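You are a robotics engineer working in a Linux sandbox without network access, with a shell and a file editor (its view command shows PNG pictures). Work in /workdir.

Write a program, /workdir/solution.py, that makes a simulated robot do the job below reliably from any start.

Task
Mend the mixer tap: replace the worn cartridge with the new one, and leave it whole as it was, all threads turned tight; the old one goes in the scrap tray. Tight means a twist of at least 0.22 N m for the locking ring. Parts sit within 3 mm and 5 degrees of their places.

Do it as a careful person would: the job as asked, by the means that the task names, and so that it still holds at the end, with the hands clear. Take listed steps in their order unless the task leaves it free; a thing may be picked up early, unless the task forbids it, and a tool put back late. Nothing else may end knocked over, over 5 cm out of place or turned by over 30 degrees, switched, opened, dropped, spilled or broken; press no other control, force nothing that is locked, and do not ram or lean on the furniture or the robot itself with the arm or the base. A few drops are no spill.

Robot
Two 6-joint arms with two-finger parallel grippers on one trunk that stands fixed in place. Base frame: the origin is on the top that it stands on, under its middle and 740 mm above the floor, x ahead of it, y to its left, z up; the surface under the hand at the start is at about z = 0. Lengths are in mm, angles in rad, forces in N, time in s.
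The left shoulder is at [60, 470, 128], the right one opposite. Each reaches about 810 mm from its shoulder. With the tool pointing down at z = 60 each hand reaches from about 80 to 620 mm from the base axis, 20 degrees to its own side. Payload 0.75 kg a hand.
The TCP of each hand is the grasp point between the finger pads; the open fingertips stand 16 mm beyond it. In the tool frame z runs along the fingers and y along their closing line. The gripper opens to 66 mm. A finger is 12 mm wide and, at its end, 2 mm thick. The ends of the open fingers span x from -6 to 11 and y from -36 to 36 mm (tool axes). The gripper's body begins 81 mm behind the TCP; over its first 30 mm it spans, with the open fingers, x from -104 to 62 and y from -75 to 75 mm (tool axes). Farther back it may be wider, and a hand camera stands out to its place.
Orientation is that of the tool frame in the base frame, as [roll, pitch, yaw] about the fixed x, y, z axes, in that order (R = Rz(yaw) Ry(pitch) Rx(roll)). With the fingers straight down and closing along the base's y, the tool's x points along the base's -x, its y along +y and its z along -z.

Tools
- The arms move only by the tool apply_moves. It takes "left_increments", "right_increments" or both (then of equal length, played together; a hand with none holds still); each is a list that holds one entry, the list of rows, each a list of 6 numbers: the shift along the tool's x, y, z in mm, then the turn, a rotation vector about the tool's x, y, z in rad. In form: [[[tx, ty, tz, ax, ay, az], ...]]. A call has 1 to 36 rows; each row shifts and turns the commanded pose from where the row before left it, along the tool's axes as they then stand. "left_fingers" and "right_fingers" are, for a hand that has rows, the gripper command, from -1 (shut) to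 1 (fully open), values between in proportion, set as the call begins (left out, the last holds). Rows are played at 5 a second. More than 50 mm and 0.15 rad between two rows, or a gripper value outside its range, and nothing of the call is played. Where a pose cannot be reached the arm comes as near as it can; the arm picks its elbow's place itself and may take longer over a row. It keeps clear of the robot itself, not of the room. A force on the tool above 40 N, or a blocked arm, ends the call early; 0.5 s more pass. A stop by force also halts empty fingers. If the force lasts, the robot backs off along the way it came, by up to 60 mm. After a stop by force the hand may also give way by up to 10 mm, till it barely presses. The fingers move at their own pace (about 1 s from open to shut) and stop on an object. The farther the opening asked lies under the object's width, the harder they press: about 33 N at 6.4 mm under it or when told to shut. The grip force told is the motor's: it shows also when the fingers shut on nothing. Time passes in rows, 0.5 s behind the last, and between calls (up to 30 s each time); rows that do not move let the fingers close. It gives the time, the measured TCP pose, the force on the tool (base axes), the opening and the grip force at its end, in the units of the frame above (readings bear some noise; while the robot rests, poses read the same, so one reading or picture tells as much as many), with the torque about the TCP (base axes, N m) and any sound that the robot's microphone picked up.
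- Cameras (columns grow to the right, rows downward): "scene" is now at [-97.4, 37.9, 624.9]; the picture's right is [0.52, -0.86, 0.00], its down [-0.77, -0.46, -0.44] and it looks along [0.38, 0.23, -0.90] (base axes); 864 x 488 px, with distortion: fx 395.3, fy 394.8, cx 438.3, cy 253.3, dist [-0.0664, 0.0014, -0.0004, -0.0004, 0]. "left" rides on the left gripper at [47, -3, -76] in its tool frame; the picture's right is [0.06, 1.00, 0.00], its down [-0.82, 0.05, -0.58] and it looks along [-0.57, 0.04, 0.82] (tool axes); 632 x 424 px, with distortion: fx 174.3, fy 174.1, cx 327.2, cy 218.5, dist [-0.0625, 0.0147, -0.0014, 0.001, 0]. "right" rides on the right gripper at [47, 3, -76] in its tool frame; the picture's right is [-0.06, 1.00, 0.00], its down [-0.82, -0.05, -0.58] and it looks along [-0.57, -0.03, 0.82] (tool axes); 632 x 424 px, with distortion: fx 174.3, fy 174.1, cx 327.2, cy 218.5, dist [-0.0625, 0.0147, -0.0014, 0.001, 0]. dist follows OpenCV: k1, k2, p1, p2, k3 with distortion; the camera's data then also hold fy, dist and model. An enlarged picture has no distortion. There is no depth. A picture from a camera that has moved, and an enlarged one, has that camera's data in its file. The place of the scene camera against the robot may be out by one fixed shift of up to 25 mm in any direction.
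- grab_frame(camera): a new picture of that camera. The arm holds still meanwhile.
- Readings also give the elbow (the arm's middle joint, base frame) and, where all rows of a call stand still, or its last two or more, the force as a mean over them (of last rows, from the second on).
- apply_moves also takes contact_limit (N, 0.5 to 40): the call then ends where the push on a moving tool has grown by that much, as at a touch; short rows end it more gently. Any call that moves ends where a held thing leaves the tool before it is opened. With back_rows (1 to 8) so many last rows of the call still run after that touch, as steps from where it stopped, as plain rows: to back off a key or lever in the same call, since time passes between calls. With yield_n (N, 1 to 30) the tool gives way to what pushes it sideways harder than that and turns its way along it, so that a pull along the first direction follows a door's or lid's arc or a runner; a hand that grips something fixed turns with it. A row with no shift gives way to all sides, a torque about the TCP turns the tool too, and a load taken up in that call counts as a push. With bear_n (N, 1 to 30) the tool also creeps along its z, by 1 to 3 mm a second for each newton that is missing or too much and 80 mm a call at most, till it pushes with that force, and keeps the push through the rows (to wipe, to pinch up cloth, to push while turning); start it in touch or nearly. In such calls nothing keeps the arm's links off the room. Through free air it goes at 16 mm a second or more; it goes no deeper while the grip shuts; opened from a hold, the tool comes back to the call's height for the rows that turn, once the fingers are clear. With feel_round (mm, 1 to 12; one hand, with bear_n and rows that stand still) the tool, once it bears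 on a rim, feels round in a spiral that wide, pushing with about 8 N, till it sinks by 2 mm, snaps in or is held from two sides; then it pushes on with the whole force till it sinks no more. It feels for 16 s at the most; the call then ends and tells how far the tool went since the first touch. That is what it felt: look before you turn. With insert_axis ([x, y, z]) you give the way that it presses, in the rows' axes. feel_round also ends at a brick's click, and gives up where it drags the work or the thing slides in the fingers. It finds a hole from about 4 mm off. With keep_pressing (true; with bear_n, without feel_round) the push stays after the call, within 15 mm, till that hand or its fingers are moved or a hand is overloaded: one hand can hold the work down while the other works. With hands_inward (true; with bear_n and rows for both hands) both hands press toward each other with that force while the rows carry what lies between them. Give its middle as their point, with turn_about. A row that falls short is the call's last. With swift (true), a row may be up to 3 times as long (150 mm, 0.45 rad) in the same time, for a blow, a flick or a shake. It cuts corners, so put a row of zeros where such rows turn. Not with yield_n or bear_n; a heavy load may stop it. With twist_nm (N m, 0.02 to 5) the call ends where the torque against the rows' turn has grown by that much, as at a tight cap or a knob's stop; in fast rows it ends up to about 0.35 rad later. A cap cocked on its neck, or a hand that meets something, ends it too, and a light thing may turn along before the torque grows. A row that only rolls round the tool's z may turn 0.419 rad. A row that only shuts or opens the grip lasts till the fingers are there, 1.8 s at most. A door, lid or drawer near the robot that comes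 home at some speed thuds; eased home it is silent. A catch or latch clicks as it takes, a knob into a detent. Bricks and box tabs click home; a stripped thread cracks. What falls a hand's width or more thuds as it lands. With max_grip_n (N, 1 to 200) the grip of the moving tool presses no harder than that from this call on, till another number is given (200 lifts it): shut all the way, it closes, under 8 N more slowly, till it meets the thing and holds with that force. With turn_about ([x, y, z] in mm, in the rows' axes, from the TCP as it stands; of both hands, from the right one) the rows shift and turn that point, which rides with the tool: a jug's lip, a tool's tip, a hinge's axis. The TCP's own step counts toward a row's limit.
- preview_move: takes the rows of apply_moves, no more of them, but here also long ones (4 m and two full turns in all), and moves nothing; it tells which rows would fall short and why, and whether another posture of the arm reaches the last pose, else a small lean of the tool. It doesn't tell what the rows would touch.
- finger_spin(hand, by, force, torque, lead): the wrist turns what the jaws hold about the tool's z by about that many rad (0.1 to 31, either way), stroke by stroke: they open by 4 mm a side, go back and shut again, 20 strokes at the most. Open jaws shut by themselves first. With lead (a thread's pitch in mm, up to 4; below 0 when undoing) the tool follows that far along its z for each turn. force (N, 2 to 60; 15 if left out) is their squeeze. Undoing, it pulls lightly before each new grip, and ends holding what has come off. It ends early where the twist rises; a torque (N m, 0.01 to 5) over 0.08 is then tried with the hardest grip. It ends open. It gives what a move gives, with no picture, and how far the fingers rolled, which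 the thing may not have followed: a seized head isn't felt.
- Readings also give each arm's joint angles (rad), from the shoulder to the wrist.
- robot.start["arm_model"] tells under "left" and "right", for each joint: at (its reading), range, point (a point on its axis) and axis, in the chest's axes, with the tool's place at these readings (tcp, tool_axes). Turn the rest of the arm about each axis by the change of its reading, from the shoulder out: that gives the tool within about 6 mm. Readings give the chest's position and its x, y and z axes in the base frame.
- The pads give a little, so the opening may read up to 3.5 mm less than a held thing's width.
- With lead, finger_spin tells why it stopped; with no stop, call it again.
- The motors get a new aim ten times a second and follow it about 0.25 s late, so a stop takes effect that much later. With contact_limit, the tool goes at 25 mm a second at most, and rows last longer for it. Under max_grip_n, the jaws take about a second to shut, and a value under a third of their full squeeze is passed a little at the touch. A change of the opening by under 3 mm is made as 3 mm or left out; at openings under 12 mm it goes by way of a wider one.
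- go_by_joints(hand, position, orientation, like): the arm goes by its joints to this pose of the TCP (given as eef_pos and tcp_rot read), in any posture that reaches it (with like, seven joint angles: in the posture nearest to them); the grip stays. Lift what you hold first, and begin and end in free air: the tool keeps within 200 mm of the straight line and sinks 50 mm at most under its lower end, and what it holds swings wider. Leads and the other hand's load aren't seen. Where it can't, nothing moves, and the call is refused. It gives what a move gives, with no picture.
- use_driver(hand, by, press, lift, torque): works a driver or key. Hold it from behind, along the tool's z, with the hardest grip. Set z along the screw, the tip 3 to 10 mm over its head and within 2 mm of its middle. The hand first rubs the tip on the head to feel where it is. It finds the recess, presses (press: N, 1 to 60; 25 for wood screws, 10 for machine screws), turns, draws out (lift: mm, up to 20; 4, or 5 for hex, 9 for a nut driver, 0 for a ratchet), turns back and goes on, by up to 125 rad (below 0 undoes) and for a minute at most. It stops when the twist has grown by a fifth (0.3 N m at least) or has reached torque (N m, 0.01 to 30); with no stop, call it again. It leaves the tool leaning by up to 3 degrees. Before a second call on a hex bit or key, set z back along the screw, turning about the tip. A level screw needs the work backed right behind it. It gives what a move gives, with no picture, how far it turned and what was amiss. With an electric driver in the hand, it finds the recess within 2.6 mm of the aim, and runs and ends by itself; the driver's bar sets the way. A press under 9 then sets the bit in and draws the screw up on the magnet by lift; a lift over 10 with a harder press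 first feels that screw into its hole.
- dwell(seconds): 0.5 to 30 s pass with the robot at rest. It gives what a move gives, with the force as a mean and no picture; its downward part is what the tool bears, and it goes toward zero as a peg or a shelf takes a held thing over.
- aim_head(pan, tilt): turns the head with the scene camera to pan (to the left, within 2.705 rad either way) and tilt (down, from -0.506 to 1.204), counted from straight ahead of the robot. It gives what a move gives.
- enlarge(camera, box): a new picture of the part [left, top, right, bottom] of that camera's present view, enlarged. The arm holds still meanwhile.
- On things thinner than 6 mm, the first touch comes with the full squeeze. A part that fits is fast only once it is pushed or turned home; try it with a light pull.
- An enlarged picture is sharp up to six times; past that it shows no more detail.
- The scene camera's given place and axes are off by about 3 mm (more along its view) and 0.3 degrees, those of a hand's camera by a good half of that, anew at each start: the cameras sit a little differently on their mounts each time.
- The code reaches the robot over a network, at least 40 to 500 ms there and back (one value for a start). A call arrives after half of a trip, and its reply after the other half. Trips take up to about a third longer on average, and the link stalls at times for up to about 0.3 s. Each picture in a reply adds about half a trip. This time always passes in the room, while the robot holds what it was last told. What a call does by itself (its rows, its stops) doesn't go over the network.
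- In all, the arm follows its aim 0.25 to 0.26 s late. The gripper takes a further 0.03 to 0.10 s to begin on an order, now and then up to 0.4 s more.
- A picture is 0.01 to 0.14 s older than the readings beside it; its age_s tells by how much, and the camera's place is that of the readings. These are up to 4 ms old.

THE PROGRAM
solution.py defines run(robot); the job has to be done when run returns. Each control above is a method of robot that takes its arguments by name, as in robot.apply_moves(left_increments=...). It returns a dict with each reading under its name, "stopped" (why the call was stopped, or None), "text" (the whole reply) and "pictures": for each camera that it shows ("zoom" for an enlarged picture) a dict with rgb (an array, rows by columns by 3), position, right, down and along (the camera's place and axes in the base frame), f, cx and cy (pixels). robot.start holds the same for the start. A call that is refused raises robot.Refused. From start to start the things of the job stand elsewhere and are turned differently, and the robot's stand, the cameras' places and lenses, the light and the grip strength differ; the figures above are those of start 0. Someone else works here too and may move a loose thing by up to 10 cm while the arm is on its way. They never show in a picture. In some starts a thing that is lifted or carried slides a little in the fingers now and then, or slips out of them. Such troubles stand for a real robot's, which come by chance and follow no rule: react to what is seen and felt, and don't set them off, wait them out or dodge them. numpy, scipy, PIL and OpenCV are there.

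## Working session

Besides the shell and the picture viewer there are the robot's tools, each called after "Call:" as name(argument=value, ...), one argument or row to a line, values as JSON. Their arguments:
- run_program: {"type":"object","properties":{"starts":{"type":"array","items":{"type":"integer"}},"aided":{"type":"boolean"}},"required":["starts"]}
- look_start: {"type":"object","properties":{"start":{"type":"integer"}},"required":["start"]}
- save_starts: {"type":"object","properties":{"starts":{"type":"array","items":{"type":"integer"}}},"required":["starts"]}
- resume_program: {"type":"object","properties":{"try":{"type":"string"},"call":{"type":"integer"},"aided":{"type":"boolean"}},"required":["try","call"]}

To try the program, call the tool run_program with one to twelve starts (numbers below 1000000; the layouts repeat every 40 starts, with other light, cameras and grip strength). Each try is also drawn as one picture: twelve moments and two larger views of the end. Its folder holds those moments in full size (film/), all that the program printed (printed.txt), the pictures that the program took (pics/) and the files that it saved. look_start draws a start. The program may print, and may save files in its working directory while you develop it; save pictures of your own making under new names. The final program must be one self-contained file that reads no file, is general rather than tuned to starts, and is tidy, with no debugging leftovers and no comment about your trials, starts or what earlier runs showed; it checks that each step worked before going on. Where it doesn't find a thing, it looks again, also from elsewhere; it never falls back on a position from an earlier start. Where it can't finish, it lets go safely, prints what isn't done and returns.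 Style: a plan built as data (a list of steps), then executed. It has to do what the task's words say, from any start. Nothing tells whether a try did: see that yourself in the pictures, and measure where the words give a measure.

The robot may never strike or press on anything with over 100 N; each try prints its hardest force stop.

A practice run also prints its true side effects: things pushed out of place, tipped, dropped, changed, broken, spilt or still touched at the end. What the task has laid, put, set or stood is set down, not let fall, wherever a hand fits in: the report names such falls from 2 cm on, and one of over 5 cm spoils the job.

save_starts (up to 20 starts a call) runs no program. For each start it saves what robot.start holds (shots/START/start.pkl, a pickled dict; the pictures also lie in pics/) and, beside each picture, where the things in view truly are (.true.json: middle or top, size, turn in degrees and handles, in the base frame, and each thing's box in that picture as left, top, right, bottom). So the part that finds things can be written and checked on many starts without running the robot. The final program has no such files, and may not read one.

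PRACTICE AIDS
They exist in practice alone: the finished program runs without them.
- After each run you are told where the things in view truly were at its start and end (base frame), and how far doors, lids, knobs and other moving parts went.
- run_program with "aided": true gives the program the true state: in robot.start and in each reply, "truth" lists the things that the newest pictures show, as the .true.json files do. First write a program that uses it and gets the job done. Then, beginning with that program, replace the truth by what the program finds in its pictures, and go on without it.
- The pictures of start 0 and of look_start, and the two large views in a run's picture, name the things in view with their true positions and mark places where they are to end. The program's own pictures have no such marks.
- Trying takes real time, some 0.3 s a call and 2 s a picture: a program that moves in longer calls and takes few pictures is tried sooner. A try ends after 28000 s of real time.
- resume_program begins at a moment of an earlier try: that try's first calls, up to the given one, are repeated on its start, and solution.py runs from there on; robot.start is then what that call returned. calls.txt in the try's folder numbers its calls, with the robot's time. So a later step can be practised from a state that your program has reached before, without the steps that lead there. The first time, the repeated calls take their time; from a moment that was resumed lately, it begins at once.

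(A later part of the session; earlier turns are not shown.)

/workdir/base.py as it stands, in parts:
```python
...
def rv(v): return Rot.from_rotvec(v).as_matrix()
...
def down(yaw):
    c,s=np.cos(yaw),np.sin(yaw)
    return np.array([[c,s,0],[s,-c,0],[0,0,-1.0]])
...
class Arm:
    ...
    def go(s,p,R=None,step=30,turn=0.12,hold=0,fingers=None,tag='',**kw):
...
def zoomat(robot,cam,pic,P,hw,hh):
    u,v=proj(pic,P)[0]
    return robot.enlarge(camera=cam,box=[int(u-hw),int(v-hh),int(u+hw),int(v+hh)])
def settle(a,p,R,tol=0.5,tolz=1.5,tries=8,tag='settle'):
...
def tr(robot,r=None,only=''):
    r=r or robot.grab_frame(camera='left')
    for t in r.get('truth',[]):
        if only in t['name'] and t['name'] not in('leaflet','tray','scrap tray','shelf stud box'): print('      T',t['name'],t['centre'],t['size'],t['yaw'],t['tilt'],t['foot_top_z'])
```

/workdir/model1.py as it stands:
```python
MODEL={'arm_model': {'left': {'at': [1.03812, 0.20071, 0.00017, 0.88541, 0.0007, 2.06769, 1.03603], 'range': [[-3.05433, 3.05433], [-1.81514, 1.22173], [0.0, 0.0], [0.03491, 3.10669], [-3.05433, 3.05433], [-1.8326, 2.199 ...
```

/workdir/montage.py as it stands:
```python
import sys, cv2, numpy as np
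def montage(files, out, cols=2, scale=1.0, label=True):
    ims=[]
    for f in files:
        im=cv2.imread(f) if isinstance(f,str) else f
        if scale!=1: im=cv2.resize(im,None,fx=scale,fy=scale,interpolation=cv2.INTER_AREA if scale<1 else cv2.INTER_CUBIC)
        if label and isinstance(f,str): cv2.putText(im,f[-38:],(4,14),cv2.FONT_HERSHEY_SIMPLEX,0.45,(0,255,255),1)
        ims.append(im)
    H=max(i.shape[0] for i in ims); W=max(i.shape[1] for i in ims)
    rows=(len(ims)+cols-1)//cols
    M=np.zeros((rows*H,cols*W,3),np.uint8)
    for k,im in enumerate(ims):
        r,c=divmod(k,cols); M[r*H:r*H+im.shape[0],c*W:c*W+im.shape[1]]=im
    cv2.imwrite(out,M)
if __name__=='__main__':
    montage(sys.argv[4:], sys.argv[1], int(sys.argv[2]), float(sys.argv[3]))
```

```bash
cd /workdir; d=$(ls -d runs/* | tail -1); cat $d/log.txt | sed 's/\[52.0, 52.0, 24.0\]//; s/err .* q6/q6/; s/lag .* F/F/'; tail -6 $d/calls.txt; python3 montage.py v/a.png 2 1 $(ls $d/pics/*.png | tail -4)
```

```text
roll     49.7 p [131.8 134.8 141.7] q6 -2.6 F [ 1.1 -4.4  6.1] T [ 0.3   0.14 -0.01] w 66.0 0.0 
settle 5 err [ 0.3 -0.2  0.1] [-0.44 -0.16 -0.11] F [ 2.8 -8.9  0.1] T [ 0.29  0.17 -0.03]
grip     56.6 p [131.9 137.3 143.3] q6 -2.59 F [  3.4 -12.5   2.4] T [ 0.6  -0.14  0.01] w 52.8 30.2 
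      T locking ring [130.0, 130.0, 141.0]  90.0 0 [129.0, 153.0]
bias     58.0 p [131.9 137.2 143.3] q6 -2.59 F [ -1.7  -1.  -20.6] T [-0.3  -0.27  0.06] w 52.8 30.3 
roll     59.7 p [131.7 138.2 143.9] q6 -1.3 F [ -0.3  -0.1 -17.2] T [-0.48 -0.04 -0.04] w 52.6 30.0 
      T locking ring [130.0, 130.0, 142.0]  164.0 0 [130.0, 153.0]
roll     61.5 p [130.4 139.1 144.3] q6 -0.01 F [ -2.3   2.4 -13.6] T [-0.16 -0.08 -0.05] w 52.5 29.0 
      T locking ring [130.0, 130.0, 142.0]  -124.0 0 [130.0, 154.0]
roll     63.2 p [128.6 137.3 145.3] q6 1.29 F [ -1.2  -4.7 -13.6] T [ 0.34  0.23 -0.04] w 52.2 28.3 
      T locking ring [130.0, 130.0, 142.0]  -51.0 0 [131.0, 154.0]
roll     65.0 p [130.7 135.7 146.2] q6 2.59 F [ -0.5  -3.  -17.1] T [-0.02  0.1  -0.03] w 52.0 27.5 
      T locking ring [130.0, 130.0, 143.0]  23.0 0 [131.0, 155.0]
pull     65.9 p [130.6 135.9 146.9] q6 2.6 F [ -1.8   0.6 -23.2] T [-0.49 -0.03  0.04] w 52.0 28.0 
      T locking ring [130.0, 130.0, 143.0]  23.0 0 [131.0, 155.0]
relax    67.2 p [130.7 136.  147.1] q6 2.6 F [ -0.6 -10.5   5.6] T [0.5  0.34 0.05] w 52.0 28.1 
open     69.0 p [132.  136.3 147.1] q6 2.6 F [ 1.  -7.8  2.2] T [0.27 0.03 0.02] w 66.0 0.1 
roll     73.3 p [132.9 137.1 146.5] q6 -2.59 F [ 0.  -3.4 -1.3] T [-0.04 -0.06  0.  ] w 66.0 0.0 
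settle 2 err [ 0.  -0.3 -0.1] [-0.02  0.22  0.24] F [-2.3 11.9 -3.9] T [-0.02 -0.09 -0.09]
grip     77.7 p [132.1 136.9 144.3] q6 -2.59 F [1.4 5.3 3.1] T [ 0.21 -0.09  0.  ] w 51.4 30.2 
      T locking ring [130.0, 130.0, 143.0]  20.0 0 [131.0, 155.0]
bias     79.0 p [132.1 136.9 144.6] q6 -2.59 F [ -2.    3.4 -22.5] T [-0.26 -0.26  0.02] w 51.4 30.2 
roll     80.8 p [131.7 138.3 145.8] q6 -1.3 F [ -0.7   2.4 -22. ] T [-0.57  0.05 -0.01] w 51.4 30.2 
      T locking ring [130.0, 130.0, 143.0]  94.0 0 [131.0, 155.0]
roll     82.7 p [130.6 138.3 146.4] q6 -0.0 F [ -3.6   8.4 -18.5] T [-0.32 -0.09 -0.1 ] w 51.4 29.7 
      T locking ring [130.0, 130.0, 144.0]  168.0 0 [132.0, 155.0]
roll     84.5 p [129.7 137.4 147.6] q6 1.29 F [ -1.4   0.1 -12.8] T [-0.09  0.09 -0.11] w 51.4 30.2 
      T locking ring [130.0, 130.0, 144.0]  -118.0 0 [132.0, 156.0]
roll     86.3 p [130.8 136.3 148.1] q6 2.6 F [ -1.4  -0.3 -15.8] T [-0.1   0.2  -0.03] w 51.4 30.2 
      T locking ring [130.0, 130.0, 144.0]  -43.0 0 [133.0, 156.0]
pull     87.2 p [130.8 136.3 148.3] q6 2.61 F [ -2.    2.1 -26.4] T [-0.46 -0.14 -0.04] w 51.4 30.1 
      T locking ring [130.0, 130.0, 145.0]  -43.0 0 [133.0, 156.0]
relax    88.5 p [130.9 136.4 148.4] q6 2.6 F [-0.8 -6.4  6.8] T [ 0.47  0.16 -0.01] w 51.4 30.0 
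open     90.2 p [132.4 135.5 148.2] q6 2.61 F [ 1.  -8.9  3.3] T [ 0.24  0.18 -0.03] w 66.0 0.1 
roll     94.6 p [133.3 136.  148. ] q6 -2.59 F [  1.9 -11.2   4. ] T [0.32 0.05 0.01] w 66.0 0.1 
settle 2 err [-0.3  0.3 -0.7] [ 0.2  -0.01 -0.07] F [  3.  -10.9   0.2] T [-0.23 -0.08  0.03]
grip     98.8 p [130.8 137.8 145.8] q6 -2.58 F [  4.1 -15.5   1.2] T [ 0.6  -0.08 -0.01] w 51.4 30.0 
      T locking ring [130.0, 130.0, 144.0]  -43.0 0 [133.0, 156.0]
bias     100.1 p [130.7 137.8 145.9] q6 -2.58 F [ -1.7   2.7 -23.5] T [-0.43 -0.05  0.  ] w 51.4 29.6 
roll     101.9 p [130.7 137.4 146.4] q6 -1.29 F [ -1.    3.3 -24.7] T [-0.43  0.01 -0.08] w 51.4 29.9 
      T locking ring [130.0, 130.0, 145.0]  31.0 0 [133.0, 157.0]
roll     103.8 p [131.1 137.5 147.5] q6 0.02 F [ -0.5   0.4 -20.7] T [-0.52  0.   -0.09] w 51.4 30.1 
      T locking ring [130.0, 130.0, 145.0]  106.0 0 [134.0, 157.0]
roll     105.6 p [130.9 137.6 147.7] q6 1.31 F [ -1.6   3.7 -23.4] T [-0.55 -0.02 -0.04] w 51.4 30.1 
      T locking ring [130.0, 130.0, 146.0]  180.0 0 [134.0, 158.0]
roll     107.3 p [130.8 137.6 148.9] q6 2.61 F [ -1.3   0.7 -17.8] T [-0.36  0.15 -0.04] w 51.4 30.1 
      T locking ring [130.0, 130.0, 146.0]  -105.0 0 [134.0, 158.0]
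pull     108.3 p [130.8 137.7 149.1] q6 2.62 F [ -1.2   3.  -27.2] T [-0.4   0.06 -0.03] w 51.4 29.9 
      T locking ring [130.0, 130.0, 146.0]  -105.0 0 [134.0, 158.0]
relax    109.6 p [130.9 137.7 149.2] q6 2.62 F [ 1.4 -8.8  3.7] T [ 0.47  0.29 -0.06] w 51.4 29.8 
open     111.3 p [131.5 136.9 147.8] q6 2.62 F [ 1.2 -7.1 -0.1] T [-0.06 -0.04  0.03] w 66.0 0.1 
roll     115.8 p [131.5 137.  148.1] q6 -2.59 F [ 2.7 -8.9  1.5] T [0.26 0.13 0.01] w 66.0 0.0 
settle 3 err [ 0.  -0.1  0. ] [ 0.2   0.33 -0.05] F [ 0.2 -4.6 -1.9] T [-0.19 -0.14  0.01]
grip     120.9 p [131.1 137.1 148.6] q6 -2.6 F [ 1.  -5.5 -0.1] T [0.41 0.02 0.06] w 51.6 30.6 
      T locking ring [130.0, 130.0, 146.0]  -105.0 0 [134.0, 158.0]
bias     122.2 p [130.9 137.2 149. ] q6 -2.61 F [ -2.    2.5 -21.6] T [-0.45 -0.09  0.01] w 51.6 29.8 
roll     124.0 p [131.3 137.6 149.4] q6 -1.31 F [ -1.7   4.8 -21.2] T [-0.53  0.03  0.  ] w 51.4 30.3 
      T locking ring [130.0, 130.0, 147.0]  -31.0 0 [135.0, 158.0]
roll     125.7 p [130.7 137.9 150.1] q6 -0.01 F [ -0.4   5.7 -17.5] T [-0.52 -0.01 -0.05] w 51.4 29.7 
      T locking ring [130.0, 130.0, 147.0]  44.0 0 [135.0, 159.0]
roll     127.5 p [130.7 137.9 152.8] q6 1.28 F [-1.  -2.2 -5.7] T [ 0.01 -0.02 -0.03] w 51.4 29.6 
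      T locking ring [130.0, 130.0, 149.0]  118.0 1 [137.0, 161.0]
roll     129.2 p [130.7 137.9 153.5] q6 2.59 F [-1.  -2.2 -5.7] T [-0.15  0.01 -0.02] w 51.4 29.8 
      T locking ring [130.0, 130.0, 150.0]  -167.0 2 [137.0, 163.0]
pull     130.2 p [130.9 138.1 155.8] q6 2.6 F [-0.5  3.  -8. ] T [-0.28  0.02  0.06] w 51.4 29.8 
      T locking ring [130.0, 131.0, 153.0]  -167.0 2 [140.0, 166.0]
lift     131.5 p [131.1 138.  162.3] q6 2.6 F [-0.6  0.4 -9.1] T [-0.31  0.   -0.01] w 51.4 29.7 
      T locking ring [130.0, 131.0, 159.0]  -167.0 2 [145.0, 172.0]
lift     132.4 p [131.1 137.8 170.3] q6 2.6 F [-0.9  1.2 -9.2] T [-0.29  0.01  0.01] w 51.4 29.5 
      T locking ring [130.0, 131.0, 167.0]  -166.0 2 [154.0, 180.0]
lift     133.4 p [131.2 137.5 177.9] q6 2.6 F [-1.3  1.3 -9.1] T [-0.31  0.    0.  ] w 51.4 29.8 
      T locking ring [131.0, 130.0, 174.0]  -166.0 2 [161.0, 187.0]
lift     134.3 p [131.3 137.9 186.2] q6 2.6 F [-0.7  0.2 -8.6] T [-0.3   0.05 -0.03] w 51.4 29.4 
      T locking ring [131.0, 131.0, 183.0]  -166.0 2 [169.0, 196.0]
lift     135.2 p [131.5 136.4 194.7] q6 2.61 F [ 0.6  0.8 -8.7] T [-0.34  0.02  0.  ] w 51.4 29.7 
      T locking ring [131.0, 129.0, 191.0]  -166.0 2 [178.0, 204.0]
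      T new cartridge [260.0, -45.0, 34.0] [35.0, 41.0, 68.0] 21.0 0 [0.0, 68.0]
      T locking ring [131.0, 130.0, 191.0]  -166.0 2 [178.0, 204.0]
      T tap lever [307.0, 217.0, 23.0] [121.0, 45.0, 45.0] 95.0 0 [0.0, 45.0]
      T worn cartridge [130.0, 130.0, 146.0] [35.0, 41.0, 68.0] 90.0 0 [112.0, 180.0]
roll     138.7 p [131.7 137.3 197.5] q6 -0.19 F [-1.   0.6 -6.9] T [-0.19 -0.07  0.04] w 51.4 29.7 
      T new cartridge [260.0, -45.0, 34.0] [35.0, 41.0, 68.0] 21.0 0 [0.0, 68.0]
      T locking ring [131.0, 129.0, 194.0]  33.0 1 [182.0, 206.0]
      T tap lever [307.0, 217.0, 23.0] [121.0, 45.0, 45.0] 95.0 0 [0.0, 45.0]
      T worn cartridge [130.0, 130.0, 146.0] [35.0, 41.0, 68.0] 90.0 0 [112.0, 180.0]
99 135.2 s apply_moves
100 135.5 s grab_frame
101 135.8 s enlarge
102 138.7 s apply_moves
103 138.9 s grab_frame
104 139.3 s enlarge
```

View /workdir/v/a.png

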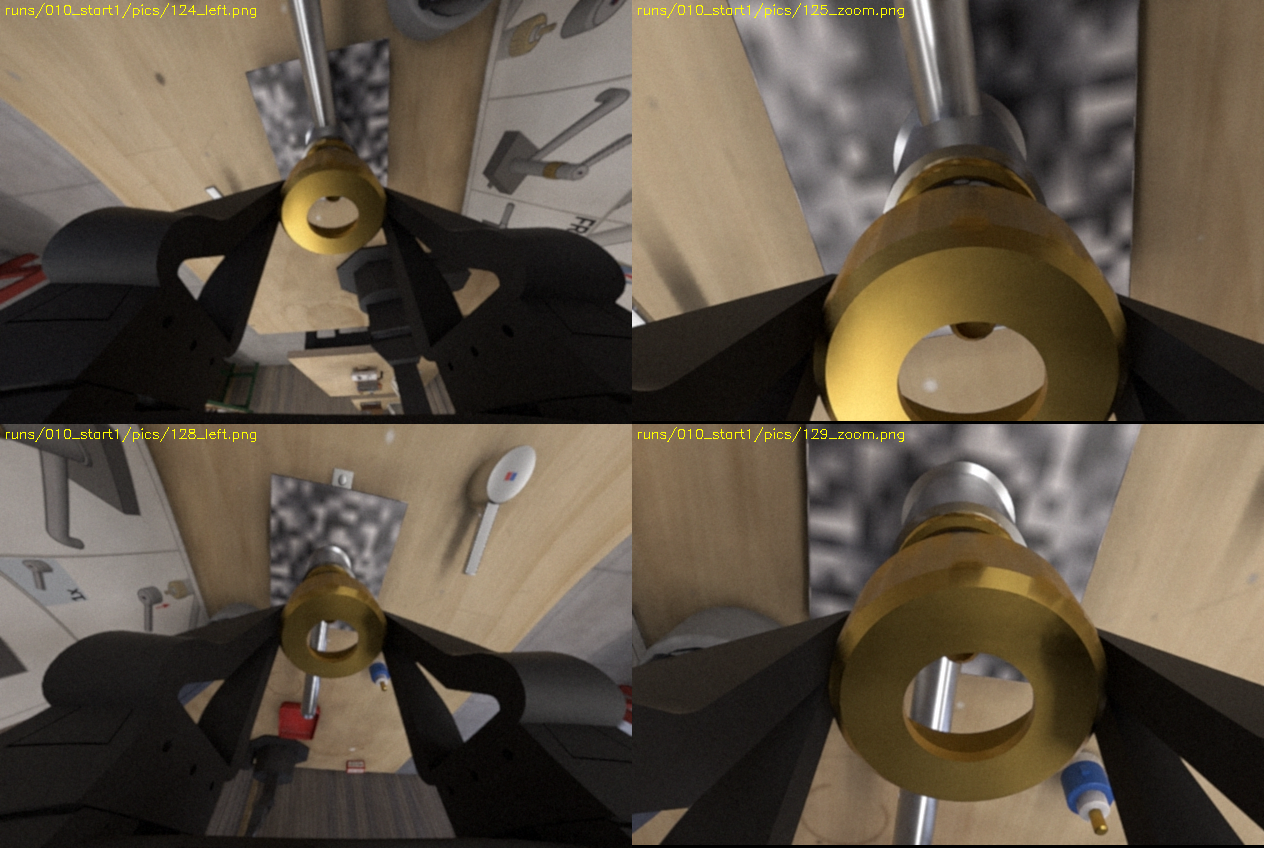

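```bash
cd /workdir; cat >> base.py <<'EOF'
def press(a,robot,most=30,extra=6,step=2.5,name=''):
    F=[];Z=[]
    for k in range(int(most/step)):
        r=a.go(a.cp+[0,0,-step],tag='press'); tr(robot,r,name); Z.append(a.p[2]); F.append(a.F[2])
        if len(Z)>2 and Z[-3]-Z[-1]<0.4*step and F[-1]>6+extra: return True
    return False
EOF
cat > exp.py <<'EOF'
dR=rv(np.radians([-1.5,-2.63,3.53])); dp=np.array([-0.8,-7,4.8])
def run(robot):
    c=np.array([130,130,141])
    a=Arm(robot,'left',MODEL)
    R=dR.T@down(np.pi/2)
    a.cp=a.p+[0.5,0,7]
    def at(z,dx=0,dy=0): return np.array([c[0]+dx,c[1]+dy,z])-dp
    a.go(at(230),R); a.go([190,290,200]); a.go([190,290,60]); a.go([190,290,20],step=10); tr(robot,only='ring')
    press(a,robot,name='ring')
    a.go(a.cp+[0,0,4]); r=a.go(a.cp,hold=3,fingers=1); tr(robot,r,'ring'); a.go(a.cp+[0,0,70]); robot.enlarge(camera='left',box=[220,90,430,230])
    a.go([190,290,220]); a.go(at(220)); settle(a,at(200),R); robot.enlarge(camera='left',box=[260,110,400,204])
    p=robot.grab_frame(camera='scene')['pictures']['scene']; zoomat(robot,'scene',p,[c[0],c[1],150],60,34)
    R2=dR.T@down(np.pi); a.go(a.cp,R2); settle(a,at(200),R2); robot.enlarge(camera='left',box=[260,110,400,204])
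    a.go(at(200,-40,0)); robot.enlarge(camera='left',box=[260,150,400,244])
    a.go(at(200),R); settle(a,at(200),R)
EOF
cat base.py model1.py exp.py > solution.py
```

```text
(no output)
```

Call:
resume_program(
  try="runs/010_start1",
  call=102,
  aided=true,
)

```text
start 1: the program ran to its end; ended at 178 s after 34 calls; force stops 1, the hardest at 46 N; side effects: none; picture: runs/011_start1/film.png
truly, at the start (base frame, mm): new cartridge middle [260.0, -45.0, 34.0], turned 21.0 degrees; locking ring middle [130.0, 130.0, 141.0], turned 90.0 degrees; tap lever middle [130.0, 92.0, 177.0], turned 90.0 degrees; tray top [115.0, -262.0, 4.0], turned 89.0 degrees; shelf stud box middle [340.0, -520.0, 14.0], turned 8.0 degrees; scrap tray middle [115.0, -262.0, 13.0], turned 89.0 degrees
truly, at the end (base frame, mm): new cartridge middle [260.0, -45.0, 34.0], turned 21.0 degrees; locking ring middle [194.0, 276.0, 12.0], turned 25.0 degrees; tap lever middle [307.0, 217.0, 23.0], turned 95.0 degrees; worn cartridge middle [130.0, 130.0, 146.0], turned 90.0 degrees; tray top [115.0, -262.0, 4.0], turned 89.0 degrees; shelf stud box middle [340.0, -520.0, 14.0], turned 8.0 degrees; leaflet middle [-181.0, 175.0, 133.0], turned 97.0 degrees; scrap tray middle [115.0, -262.0, 13.0], turned 89.0 degrees
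```

```bash
cd /workdir; d=$(ls -d runs/* | tail -1); cat $d/log.txt | sed 's/\[52.0, 52.0, 24.0\]//; s/err .* q6/q6/; s/lag .* F/F/'; tail -3 $d/calls.txt; python3 montage.py v/a.png 2 1 $(ls $d/pics/*zoom.png | tail -5)
```

```text
         139.6 p [131.6 137.2 214.1] q6 -0.3 F [ 0.5  0.6 -9.3] T [-0.26 -0.11  0.06] w 51.4 29.3 
         141.6 p [191.1 286.2 195.8] q6 -0.73 F [ 5.5 -7.9  4.4] T [ 0.21  0.22 -0.01] w 51.4 30.1 
         143.3 p [193.2 284.3  61.3] q6 -0.74 F [ 1.3 -1.1  5.5] T [ 0.26  0.1  -0.02] w 51.4 29.0 
         144.9 p [194.  282.5  21.1] q6 -0.75 F [ 1.2 -0.6  5.9] T [ 0.24  0.18 -0.02] w 51.4 29.7 
      T locking ring [194.0, 276.0, 17.0]  25.0 2 [4.0, 30.0]
press    146.2 p [193.9 281.8  18.2] q6 -0.75 F [ 3.2 -1.2  6.2] T [ 0.27  0.13 -0.05] w 51.4 29.5 
      T locking ring [194.0, 276.0, 14.0]  25.0 2 [2.0, 27.0]
press    147.2 p [193.8 281.8  16.6] q6 -0.75 F [ 2.4 -0.4 14.7] T [ 0.42  0.46 -0.07] w 51.4 29.3 
      T locking ring [194.0, 276.0, 13.0]  25.0 2 [0.0, 26.0]
press    148.1 p [193.8 281.7  16.5] q6 -0.76 F [-0.4  3.4 29.3] T [ 0.63  0.87 -0.19] w 51.4 29.8 
      T locking ring [193.0, 275.0, 13.0]  25.0 2 [0.0, 26.0]
press    149.3 p [193.7 281.5  16.5] q6 -0.77 F [0.1 0.  3.5] T [-0.13  0.06 -0.09] w 51.4 30.1 stopped in row 1 (left hand): the force on the tool passed its limit at 46 N (the readings are from after the stop); the commanded pose is now the measured one
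      T locking ring [193.0, 275.0, 13.0]  25.0 2 [0.0, 26.0]
press    150.3 p [193.7 281.5  16.6] q6 -0.76 F [-0.7  2.3 12.9] T [ 0.41  0.51 -0.05] w 51.4 30.1 
      T locking ring [193.0, 275.0, 13.0]  25.0 2 [0.0, 26.0]
         151.2 p [193.6 281.5  16.6] q6 -0.76 F [ 0.2  0.2 -3.4] T [-0.26 -0.11  0.02] w 51.4 29.2 
         153.0 p [193.4 281.9  16.8] q6 -0.76 F [-0.6  0.1 -4.2] T [-0.26 -0.17  0.05] w 65.5 0.0 
      T locking ring [194.0, 276.0, 12.0]  25.0 0 [0.0, 24.0]
         154.3 p [190.1 287.   80.5] q6 -0.75 F [-0.8  0.7 -8.4] T [-0.26 -0.07  0.02] w 65.5 0.1 
         156.4 p [190.2 290.  218.9] q6 -0.75 F [-0.2 -1.8 -8.3] T [-0.26 -0.13 -0.03] w 65.5 0.0 
         158.3 p [130.  142.3 226.3] q6 -0.31 F [-1.8 10.5 -7.6] T [-0.19  0.06 -0.04] w 65.5 0.0 
settle 3 err [0.1 0.4 0.3] [-0.11 -0.17  0.36] F [ 1.4 -3.6  6. ] T [ 0.24  0.14 -0.04]
         166.0 p [132.7 135.7 186.2] q6 1.25 F [  2.5 -11.6   2.6] T [0.11 0.03 0.  ] w 65.5 0.0 
settle 1 err [-0.2  0.3  0.8] [-0.42 -0.07 -0.07] F [-1.4 12.6 -6.3] T [-0.26 -0.13 -0.05]
         168.6 p [ 93.3 136.5 198.3] q6 1.38 F [ 2.2 -7.1 -2.6] T [-0.29 -0.12 -0.04] w 65.5 0.1 
         172.4 p [129.4 137.2 199.6] q6 -0.29 F [ 0.2 -7.3  0. ] T [0.21 0.1  0.01] w 65.5 0.1 
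settle 6 err [ 0.  -0.4 -0.3] [0.19 0.04 0.14] F [  2.  -13.1   3.4] T [-0.17 -0.07  0.04]
134 176.2 s apply_moves
135 177.2 s apply_moves
136 178.2 s apply_moves
```

View /workdir/v/a.png

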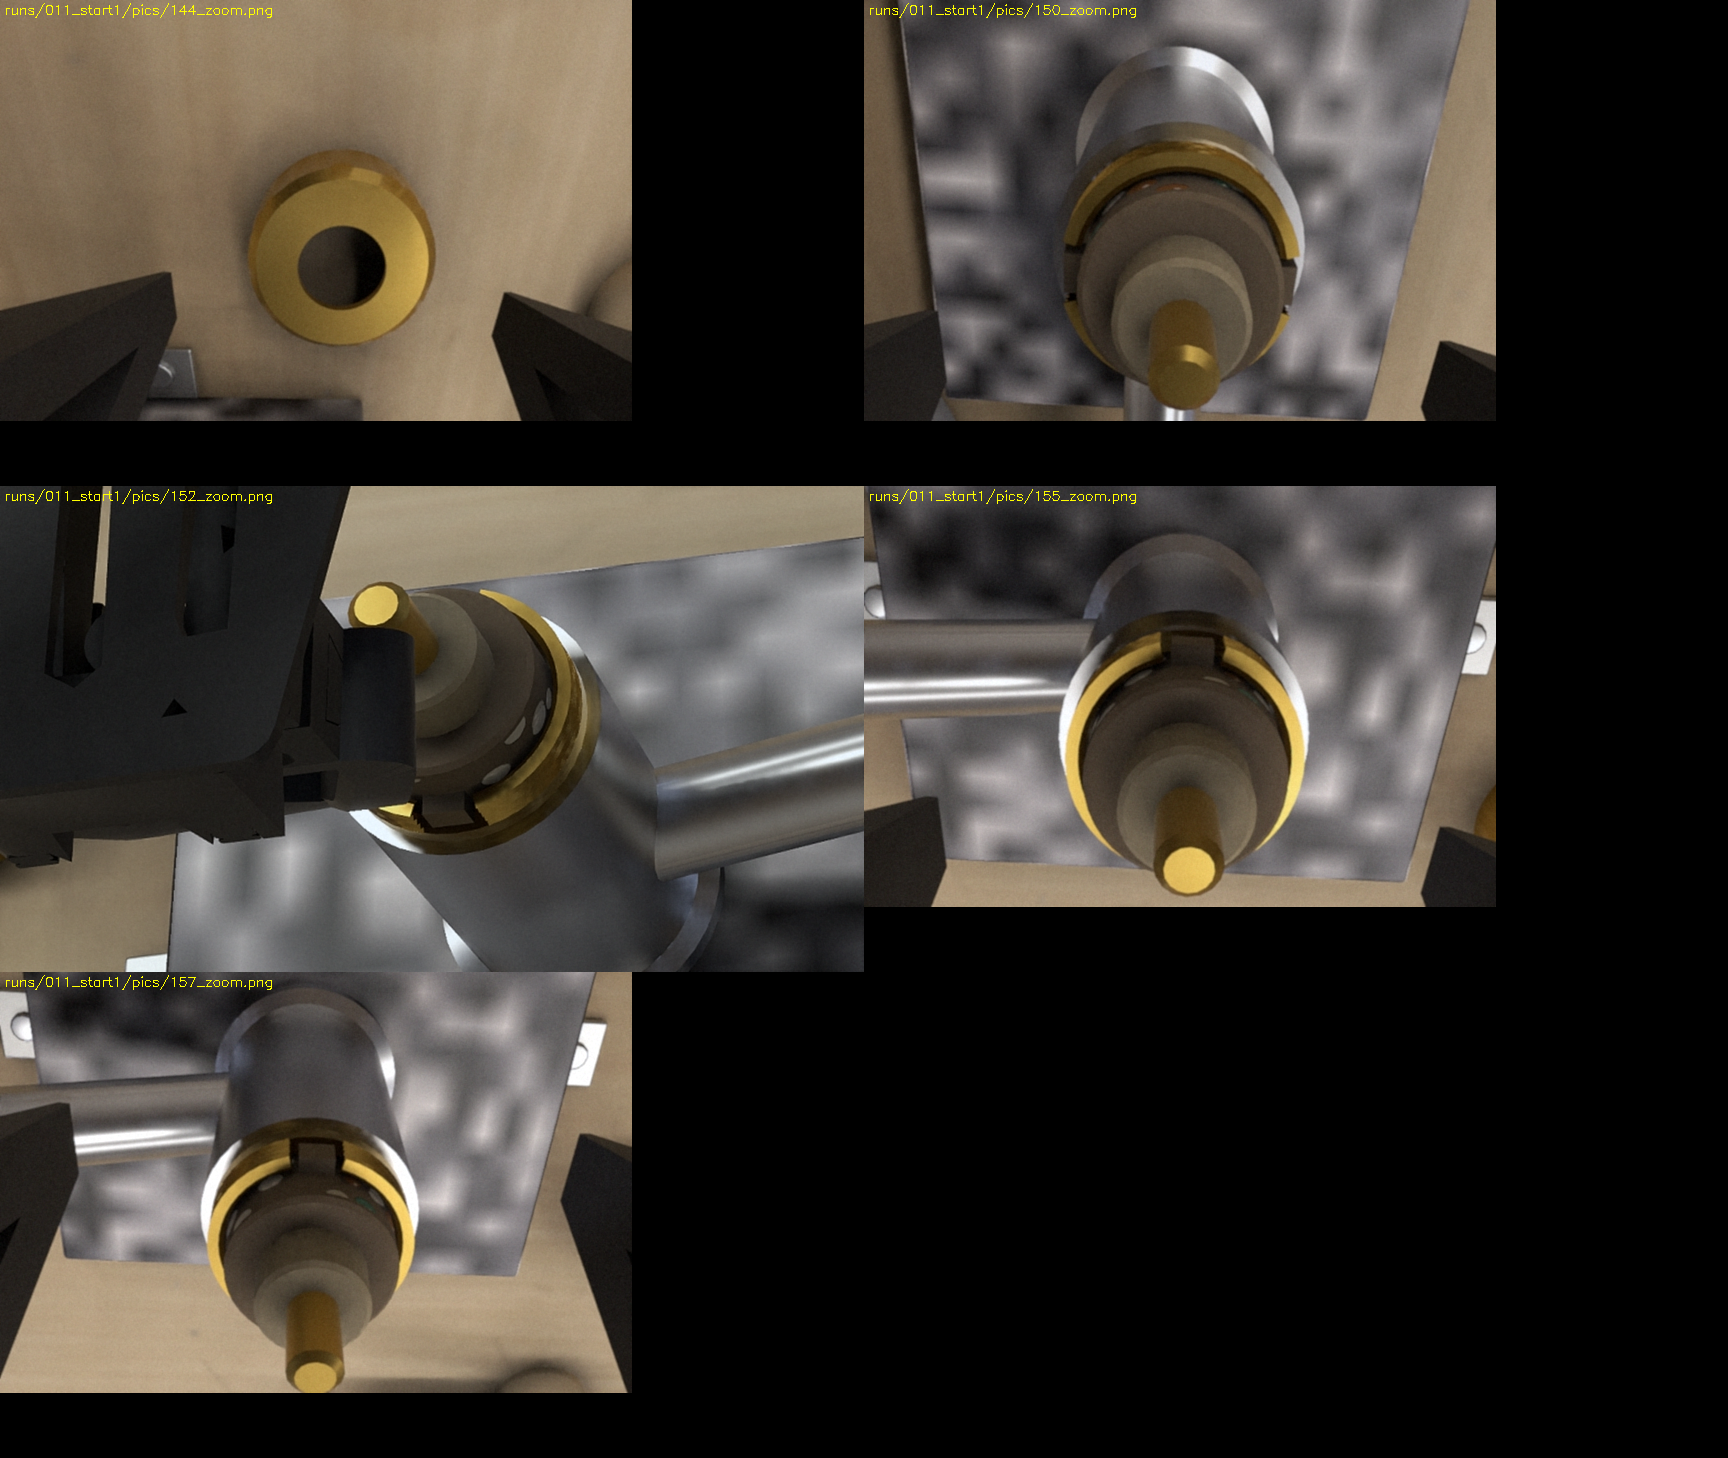

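```bash
cd /workdir; sed -i 's/if len(Z)>2 and Z\[-3\]-Z\[-1\]<0.4\*step and F\[-1\]>6+extra/if F[-1]>6+extra/' base.py; cat > exp.py <<'EOF'
dR=rv(np.radians([-1.5,-2.63,3.53])); dp=np.array([-0.8,-7,4.8])
def run(robot):
    c=np.array([130,130,141])
    a=Arm(robot,'left',MODEL)
    R=dR.T@down(np.pi/2)
    a.cp=a.p+[0.5,2,4]
    def at(z,dx=0,dy=0): return np.array([c[0]+dx,c[1]+dy,z])-dp
    R2=dR.T@down(np.pi); a.go(a.cp,R2); a.go(at(170),step=10); settle(a,at(158),R2)
    robot.enlarge(camera='left',box=[260,140,400,234])
    a.go(a.cp,hold=5,fingers=-1,tag='grip'); tr(robot,only='worn');  robot.enlarge(camera='left',box=[260,140,400,234])
    for k in range(8):
        r=a.go(a.cp+[0,0,8],step=4,tag='lift'); tr(robot,r,'worn')
    robot.enlarge(camera='left',box=[260,140,400,234])
    a.go(at(230)); a.go([290,330,200]); a.go([290,330,90]); a.go([290,330,55],step=10); tr(robot,only='worn')
    press(a,robot,name='worn')
    a.go(a.cp+[0,0,2]); r=a.go(a.cp,hold=3,fingers=1); tr(robot,r,'worn'); a.go(a.cp+[0,0,120])
    a.go([200,200,200]); a.go(at(200)); settle(a,at(185),R2); robot.enlarge(camera='left',box=[260,130,400,224])
    for y in (90,0):
        Ry=dR.T@down(np.radians(y)); a.go(a.cp,Ry); settle(a,at(185),Ry); robot.enlarge(camera='left',box=[260,130,400,224])
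    a.go([200,200,220],R)
    p=robot.grab_frame(camera='scene')['pictures']['scene']; zoomat(robot,'scene',p,[c[0],c[1],130],60,34)
    a.go([260,60,220]); a.go([260,-35,180]); 
    for y in (111,21,-69):
        a.go([262,-35,100],dR.T@down(np.radians(y))); p=robot.grab_frame(camera='left')['pictures']['left']; robot.enlarge(camera='left',box=[245,110,410,220])
EOF
cat base.py model1.py exp.py > solution.py
```

```text
(no output)
```

Call:
resume_program(
  try="runs/011_start1",
  call=136,
  aided=true,
)

```text
start 1: the program ran to its end; ended at 275 s after 74 calls; force stops 7, the hardest at 57 N; side effects: none; picture: runs/012_start1/film.png
truly, at the start (base frame, mm): new cartridge middle [260.0, -45.0, 34.0], turned 21.0 degrees; locking ring middle [130.0, 130.0, 141.0], turned 90.0 degrees; tap lever middle [130.0, 92.0, 177.0], turned 90.0 degrees; tray top [115.0, -262.0, 4.0], turned 89.0 degrees; shelf stud box middle [340.0, -520.0, 14.0], turned 8.0 degrees; scrap tray middle [115.0, -262.0, 13.0], turned 89.0 degrees
truly, at the end (base frame, mm): new cartridge middle [260.0, -45.0, 34.0], turned 21.0 degrees; locking ring middle [194.0, 276.0, 12.0], turned 25.0 degrees; tap lever middle [307.0, 217.0, 23.0], turned 95.0 degrees; worn cartridge middle [131.0, 130.0, 146.0], turned 93.0 degrees; tray top [115.0, -262.0, 4.0], turned 89.0 degrees; shelf stud box middle [340.0, -520.0, 14.0], turned 8.0 degrees; scrap tray middle [115.0, -262.0, 13.0], turned 89.0 degrees; leaflet middle [-181.0, 175.0, 133.0], turned 97.0 degrees
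```

```bash
cd /workdir; d=$(ls -d runs/* | tail -1); cat $d/log.txt | sed 's/\[35.0, 41.0, 68.0\]//; s/err .* q6/q6/; s/lag .* F/F/'; tail -3 $d/calls.txt; python3 montage.py v/a.png 3 0.9 $(ls $d/pics/*zoom.png | tail -10)
```

```text
         181.7 p [130.9 139.  195. ] q6 1.26 F [ 1.9 -9.9  1.4] T [ 0.13 -0.01 -0.02] w 65.5 0.1 
         183.2 p [130.8 138.9 169.7] q6 1.26 F [ 1.7 -4.4  5. ] T [ 0.32 -0.03 -0.1 ] w 65.5 0.1 
settle 4 err [-0.2 -0.4  1.3] [-0.12  0.03 -0.2 ] F [-1.1  1.7 -7.8] T [-0.33  0.02  0.02]
grip     190.0 p [131.1 137.7 154.9] q6 1.27 F [-0.6 -6.5 -0.7] T [1.36 0.01 0.02] w 41.5 30.1 
      T worn cartridge [130.0, 130.0, 146.0]  90.0 0 [112.0, 180.0]
lift     191.9 p [131.1 137.6 155. ] q6 1.27 F [ -3.2   7.9 -28.4] T [-0.88 -0.17  0.05] w 41.5 29.5 
      T worn cartridge [130.0, 130.0, 146.0]  90.0 0 [112.0, 180.0]
lift     193.4 p [131.2 137.5 155.3] q6 1.27 F [ 1.8 -2.8  3.4] T [0.32 0.22 0.  ] w 41.5 30.5 stopped in row 2 (left hand): the force on the tool passed its limit at 44 N (the readings are from after the stop); the commanded pose is now the measured one
      T worn cartridge [130.0, 130.0, 146.0]  90.0 0 [112.0, 180.0]
lift     194.5 p [131.1 137.5 155.3] q6 1.27 F [ -1.7   8.  -15.9] T [-1.22 -0.13  0.07] w 41.5 30.0 
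      T worn cartridge [130.0, 130.0, 146.0]  90.0 0 [112.0, 180.0]
lift     195.9 p [131.  134.8 155.5] q6 1.28 F [ 0.8 -9.6  2.8] T [ 0.44 -0.23  0.12] w 36.6 30.1 stopped in row 2 (left hand): the force on the tool passed its limit at 40 N (the readings are from after the stop); the commanded pose is now the measured one
      T worn cartridge [130.0, 129.0, 146.0]  90.0 1 [112.0, 180.0]
lift     197.2 p [130.9 134.8 155.6] q6 1.28 F [ -1.3   3.  -23. ] T [-0.15 -0.19  0.02] w 36.6 29.2 
      T worn cartridge [130.0, 129.0, 146.0]  90.0 1 [112.0, 180.0]
lift     198.3 p [130.9 134.5 156. ] q6 1.28 F [ -1.2   0.2 -33. ] T [-0.12 -0.11  0.1 ] w 36.4 29.7 
      T worn cartridge [130.0, 129.0, 146.0]  90.0 2 [112.0, 181.0]
lift     199.6 p [131.5 135.4 163.4] q6 1.28 F [1.  1.7 6.8] T [0.38 0.19 0.01] w 33.8 29.7 stopped in row 2 (left hand): the force on the tool passed its limit at 41 N (the readings are from after the stop); the commanded pose is now the measured one
      T worn cartridge [130.0, 128.0, 153.0]  90.0 4 [118.0, 188.0]
lift     200.8 p [131.1 135.6 164.5] q6 1.28 F [-1.6 11.4 -6.1] T [-0.26 -0.13  0.01] w 33.8 30.1 
      T worn cartridge [130.0, 128.0, 154.0]  90.0 4 [119.0, 189.0]
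         202.2 p [130.6 135.4 164.8] q6 1.29 F [ 2.1 -4.8  0.4] T [-0.12 -0.04  0.01] w 33.8 30.0 
         203.4 p [134.  140.  167.1] q6 1.2 F [-2.2 -6.3 -4.8] T [-0.61 -0.04 -0.06] w 34.0 30.3 stopped in row 3 (left hand): the force on the tool passed its limit at 43 N (the readings are from after the stop); the commanded pose is now the measured one
         204.8 p [132.4 138.3 156.7] q6 1.22 F [-1.1  4.8 -1.8] T [-0.29 -0.15  0.03] w 33.4 29.9 stopped in row 3 (left hand): the force on the tool passed its limit at 47 N (the readings are from after the stop); the commanded pose is now the measured one
         206.3 p [132.5 139.2 157.1] q6 1.22 F [-2.1  7.8 -5.2] T [-0.38  0.   -0.03] w 33.8 29.9 stopped in row 4 (left hand): the force on the tool passed its limit at 57 N (the readings are from after the stop); the commanded pose is now the measured one
      T worn cartridge [130.0, 131.0, 147.0]  92.0 2 [112.0, 181.0]
press    207.6 p [132.3 139.1 157.1] q6 1.22 F [-1.7  5.9 -0.1] T [-0.01 -0.11 -0.02] w 33.8 30.2 
      T worn cartridge [130.0, 131.0, 147.0]  92.0 2 [112.0, 181.0]
press    208.5 p [132.3 139.1 157.1] q6 1.22 F [-0.5  2.1  9.6] T [ 0.56 -0.07 -0.01] w 33.8 29.7 
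      T worn cartridge [130.0, 131.0, 147.0]  92.0 2 [112.0, 181.0]
press    209.5 p [132.5 138.7 157.1] q6 1.22 F [ 0.5 -1.8 12.9] T [ 0.56  0.02 -0.08] w 33.8 29.6 
      T worn cartridge [130.0, 130.0, 147.0]  92.0 2 [112.0, 181.0]
         210.4 p [132.6 138.5 157. ] q6 1.22 F [-1.4  4.   8. ] T [ 0.12 -0.07  0.  ] w 33.8 29.9 
         212.4 p [132.5 136.  156.3] q6 1.21 F [-0.7 -0.5  3.2] T [-0.3  -0.02  0.04] w 65.7 0.0 
      T worn cartridge [130.0, 129.0, 146.0]  92.0 0 [112.0, 180.0]
         214.0 p [133.6 143.3 261.2] q6 1.23 F [-0.9  1.2 -7.3] T [-0.25 -0.03 -0.04] w 65.7 0.0 
         215.9 p [ 43.   20.8 311. ] q6 1.53 F [  0.3  20.6 -14.6] T [-0.23  0.07 -0.01] w 65.7 0.1 
         217.1 p [ 13.1  -7.9 308.5] q6 1.6 F [ 0.5 11.7 -6. ] T [-0.26 -0.02  0.05] w 65.7 0.0 
settle 7 err [-0.3  0.9  0.4] [ 0.3   0.4  -0.05] F [ 0.4 -0.9  6.8] T [ 0.29  0.02 -0.09]
         238.5 p [128.3 136.9 169.6] q6 -0.33 F [  1.7 -12.6   2.7] T [ 0.19 -0.01  0.01] w 65.7 0.1 
settle 7 err [ 0.3 -0.1  1. ] [-0.45 -0.03 -0.15] F [ 0.3 -1.1 -6. ] T [-0.32 -0.19  0.04]
         249.2 p [131.5 135.3 184.4] q6 -1.91 F [ 0.3 -6.9 -0.2] T [-0.14 -0.12  0.  ] w 65.7 0.1 
settle 7 err [0. 1. 1.] [0.03 0.65 0.  ] F [ 1.2 -2.2  3.9] T [ 0.25 -0.01 -0.02]
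         261.2 p [ 82.8  56.5 330.6] q6 -0.14 F [ -1.   18.8 -15.6] T [-0.28 -0.06 -0.02] w 65.7 0.0 
         263.1 p [ 96.2  17.2 331.9] q6 -0.14 F [ -2.6  16.1 -11.7] T [-0.22 -0.07  0.07] w 65.7 0.1 
         264.1 p [ 97.2  10.6 323.7] q6 -0.14 F [  1.5 -11.8   9.8] T [ 0.32  0.07 -0.01] w 65.7 0.0 
         265.6 p [ 98.    4.7 236.9] q6 0.18 F [  2.3 -23.    8.4] T [ 0.28  0.06 -0.05] w 65.7 0.0 
         269.8 p [ 98.2   5.6 236.9] q6 -1.38 F [  1.1 -16.4   6. ] T [0.31 0.07 0.02] w 65.7 0.0 
         274.4 p [ 98.7   5.5 238. ] q6 -2.95 F [ 0.6 -8.5 -0.4] T [-0.02 -0.06  0.07] w 65.7 0.1 
208 274.4 s apply_moves
209 274.6 s grab_frame
210 274.9 s enlarge
```

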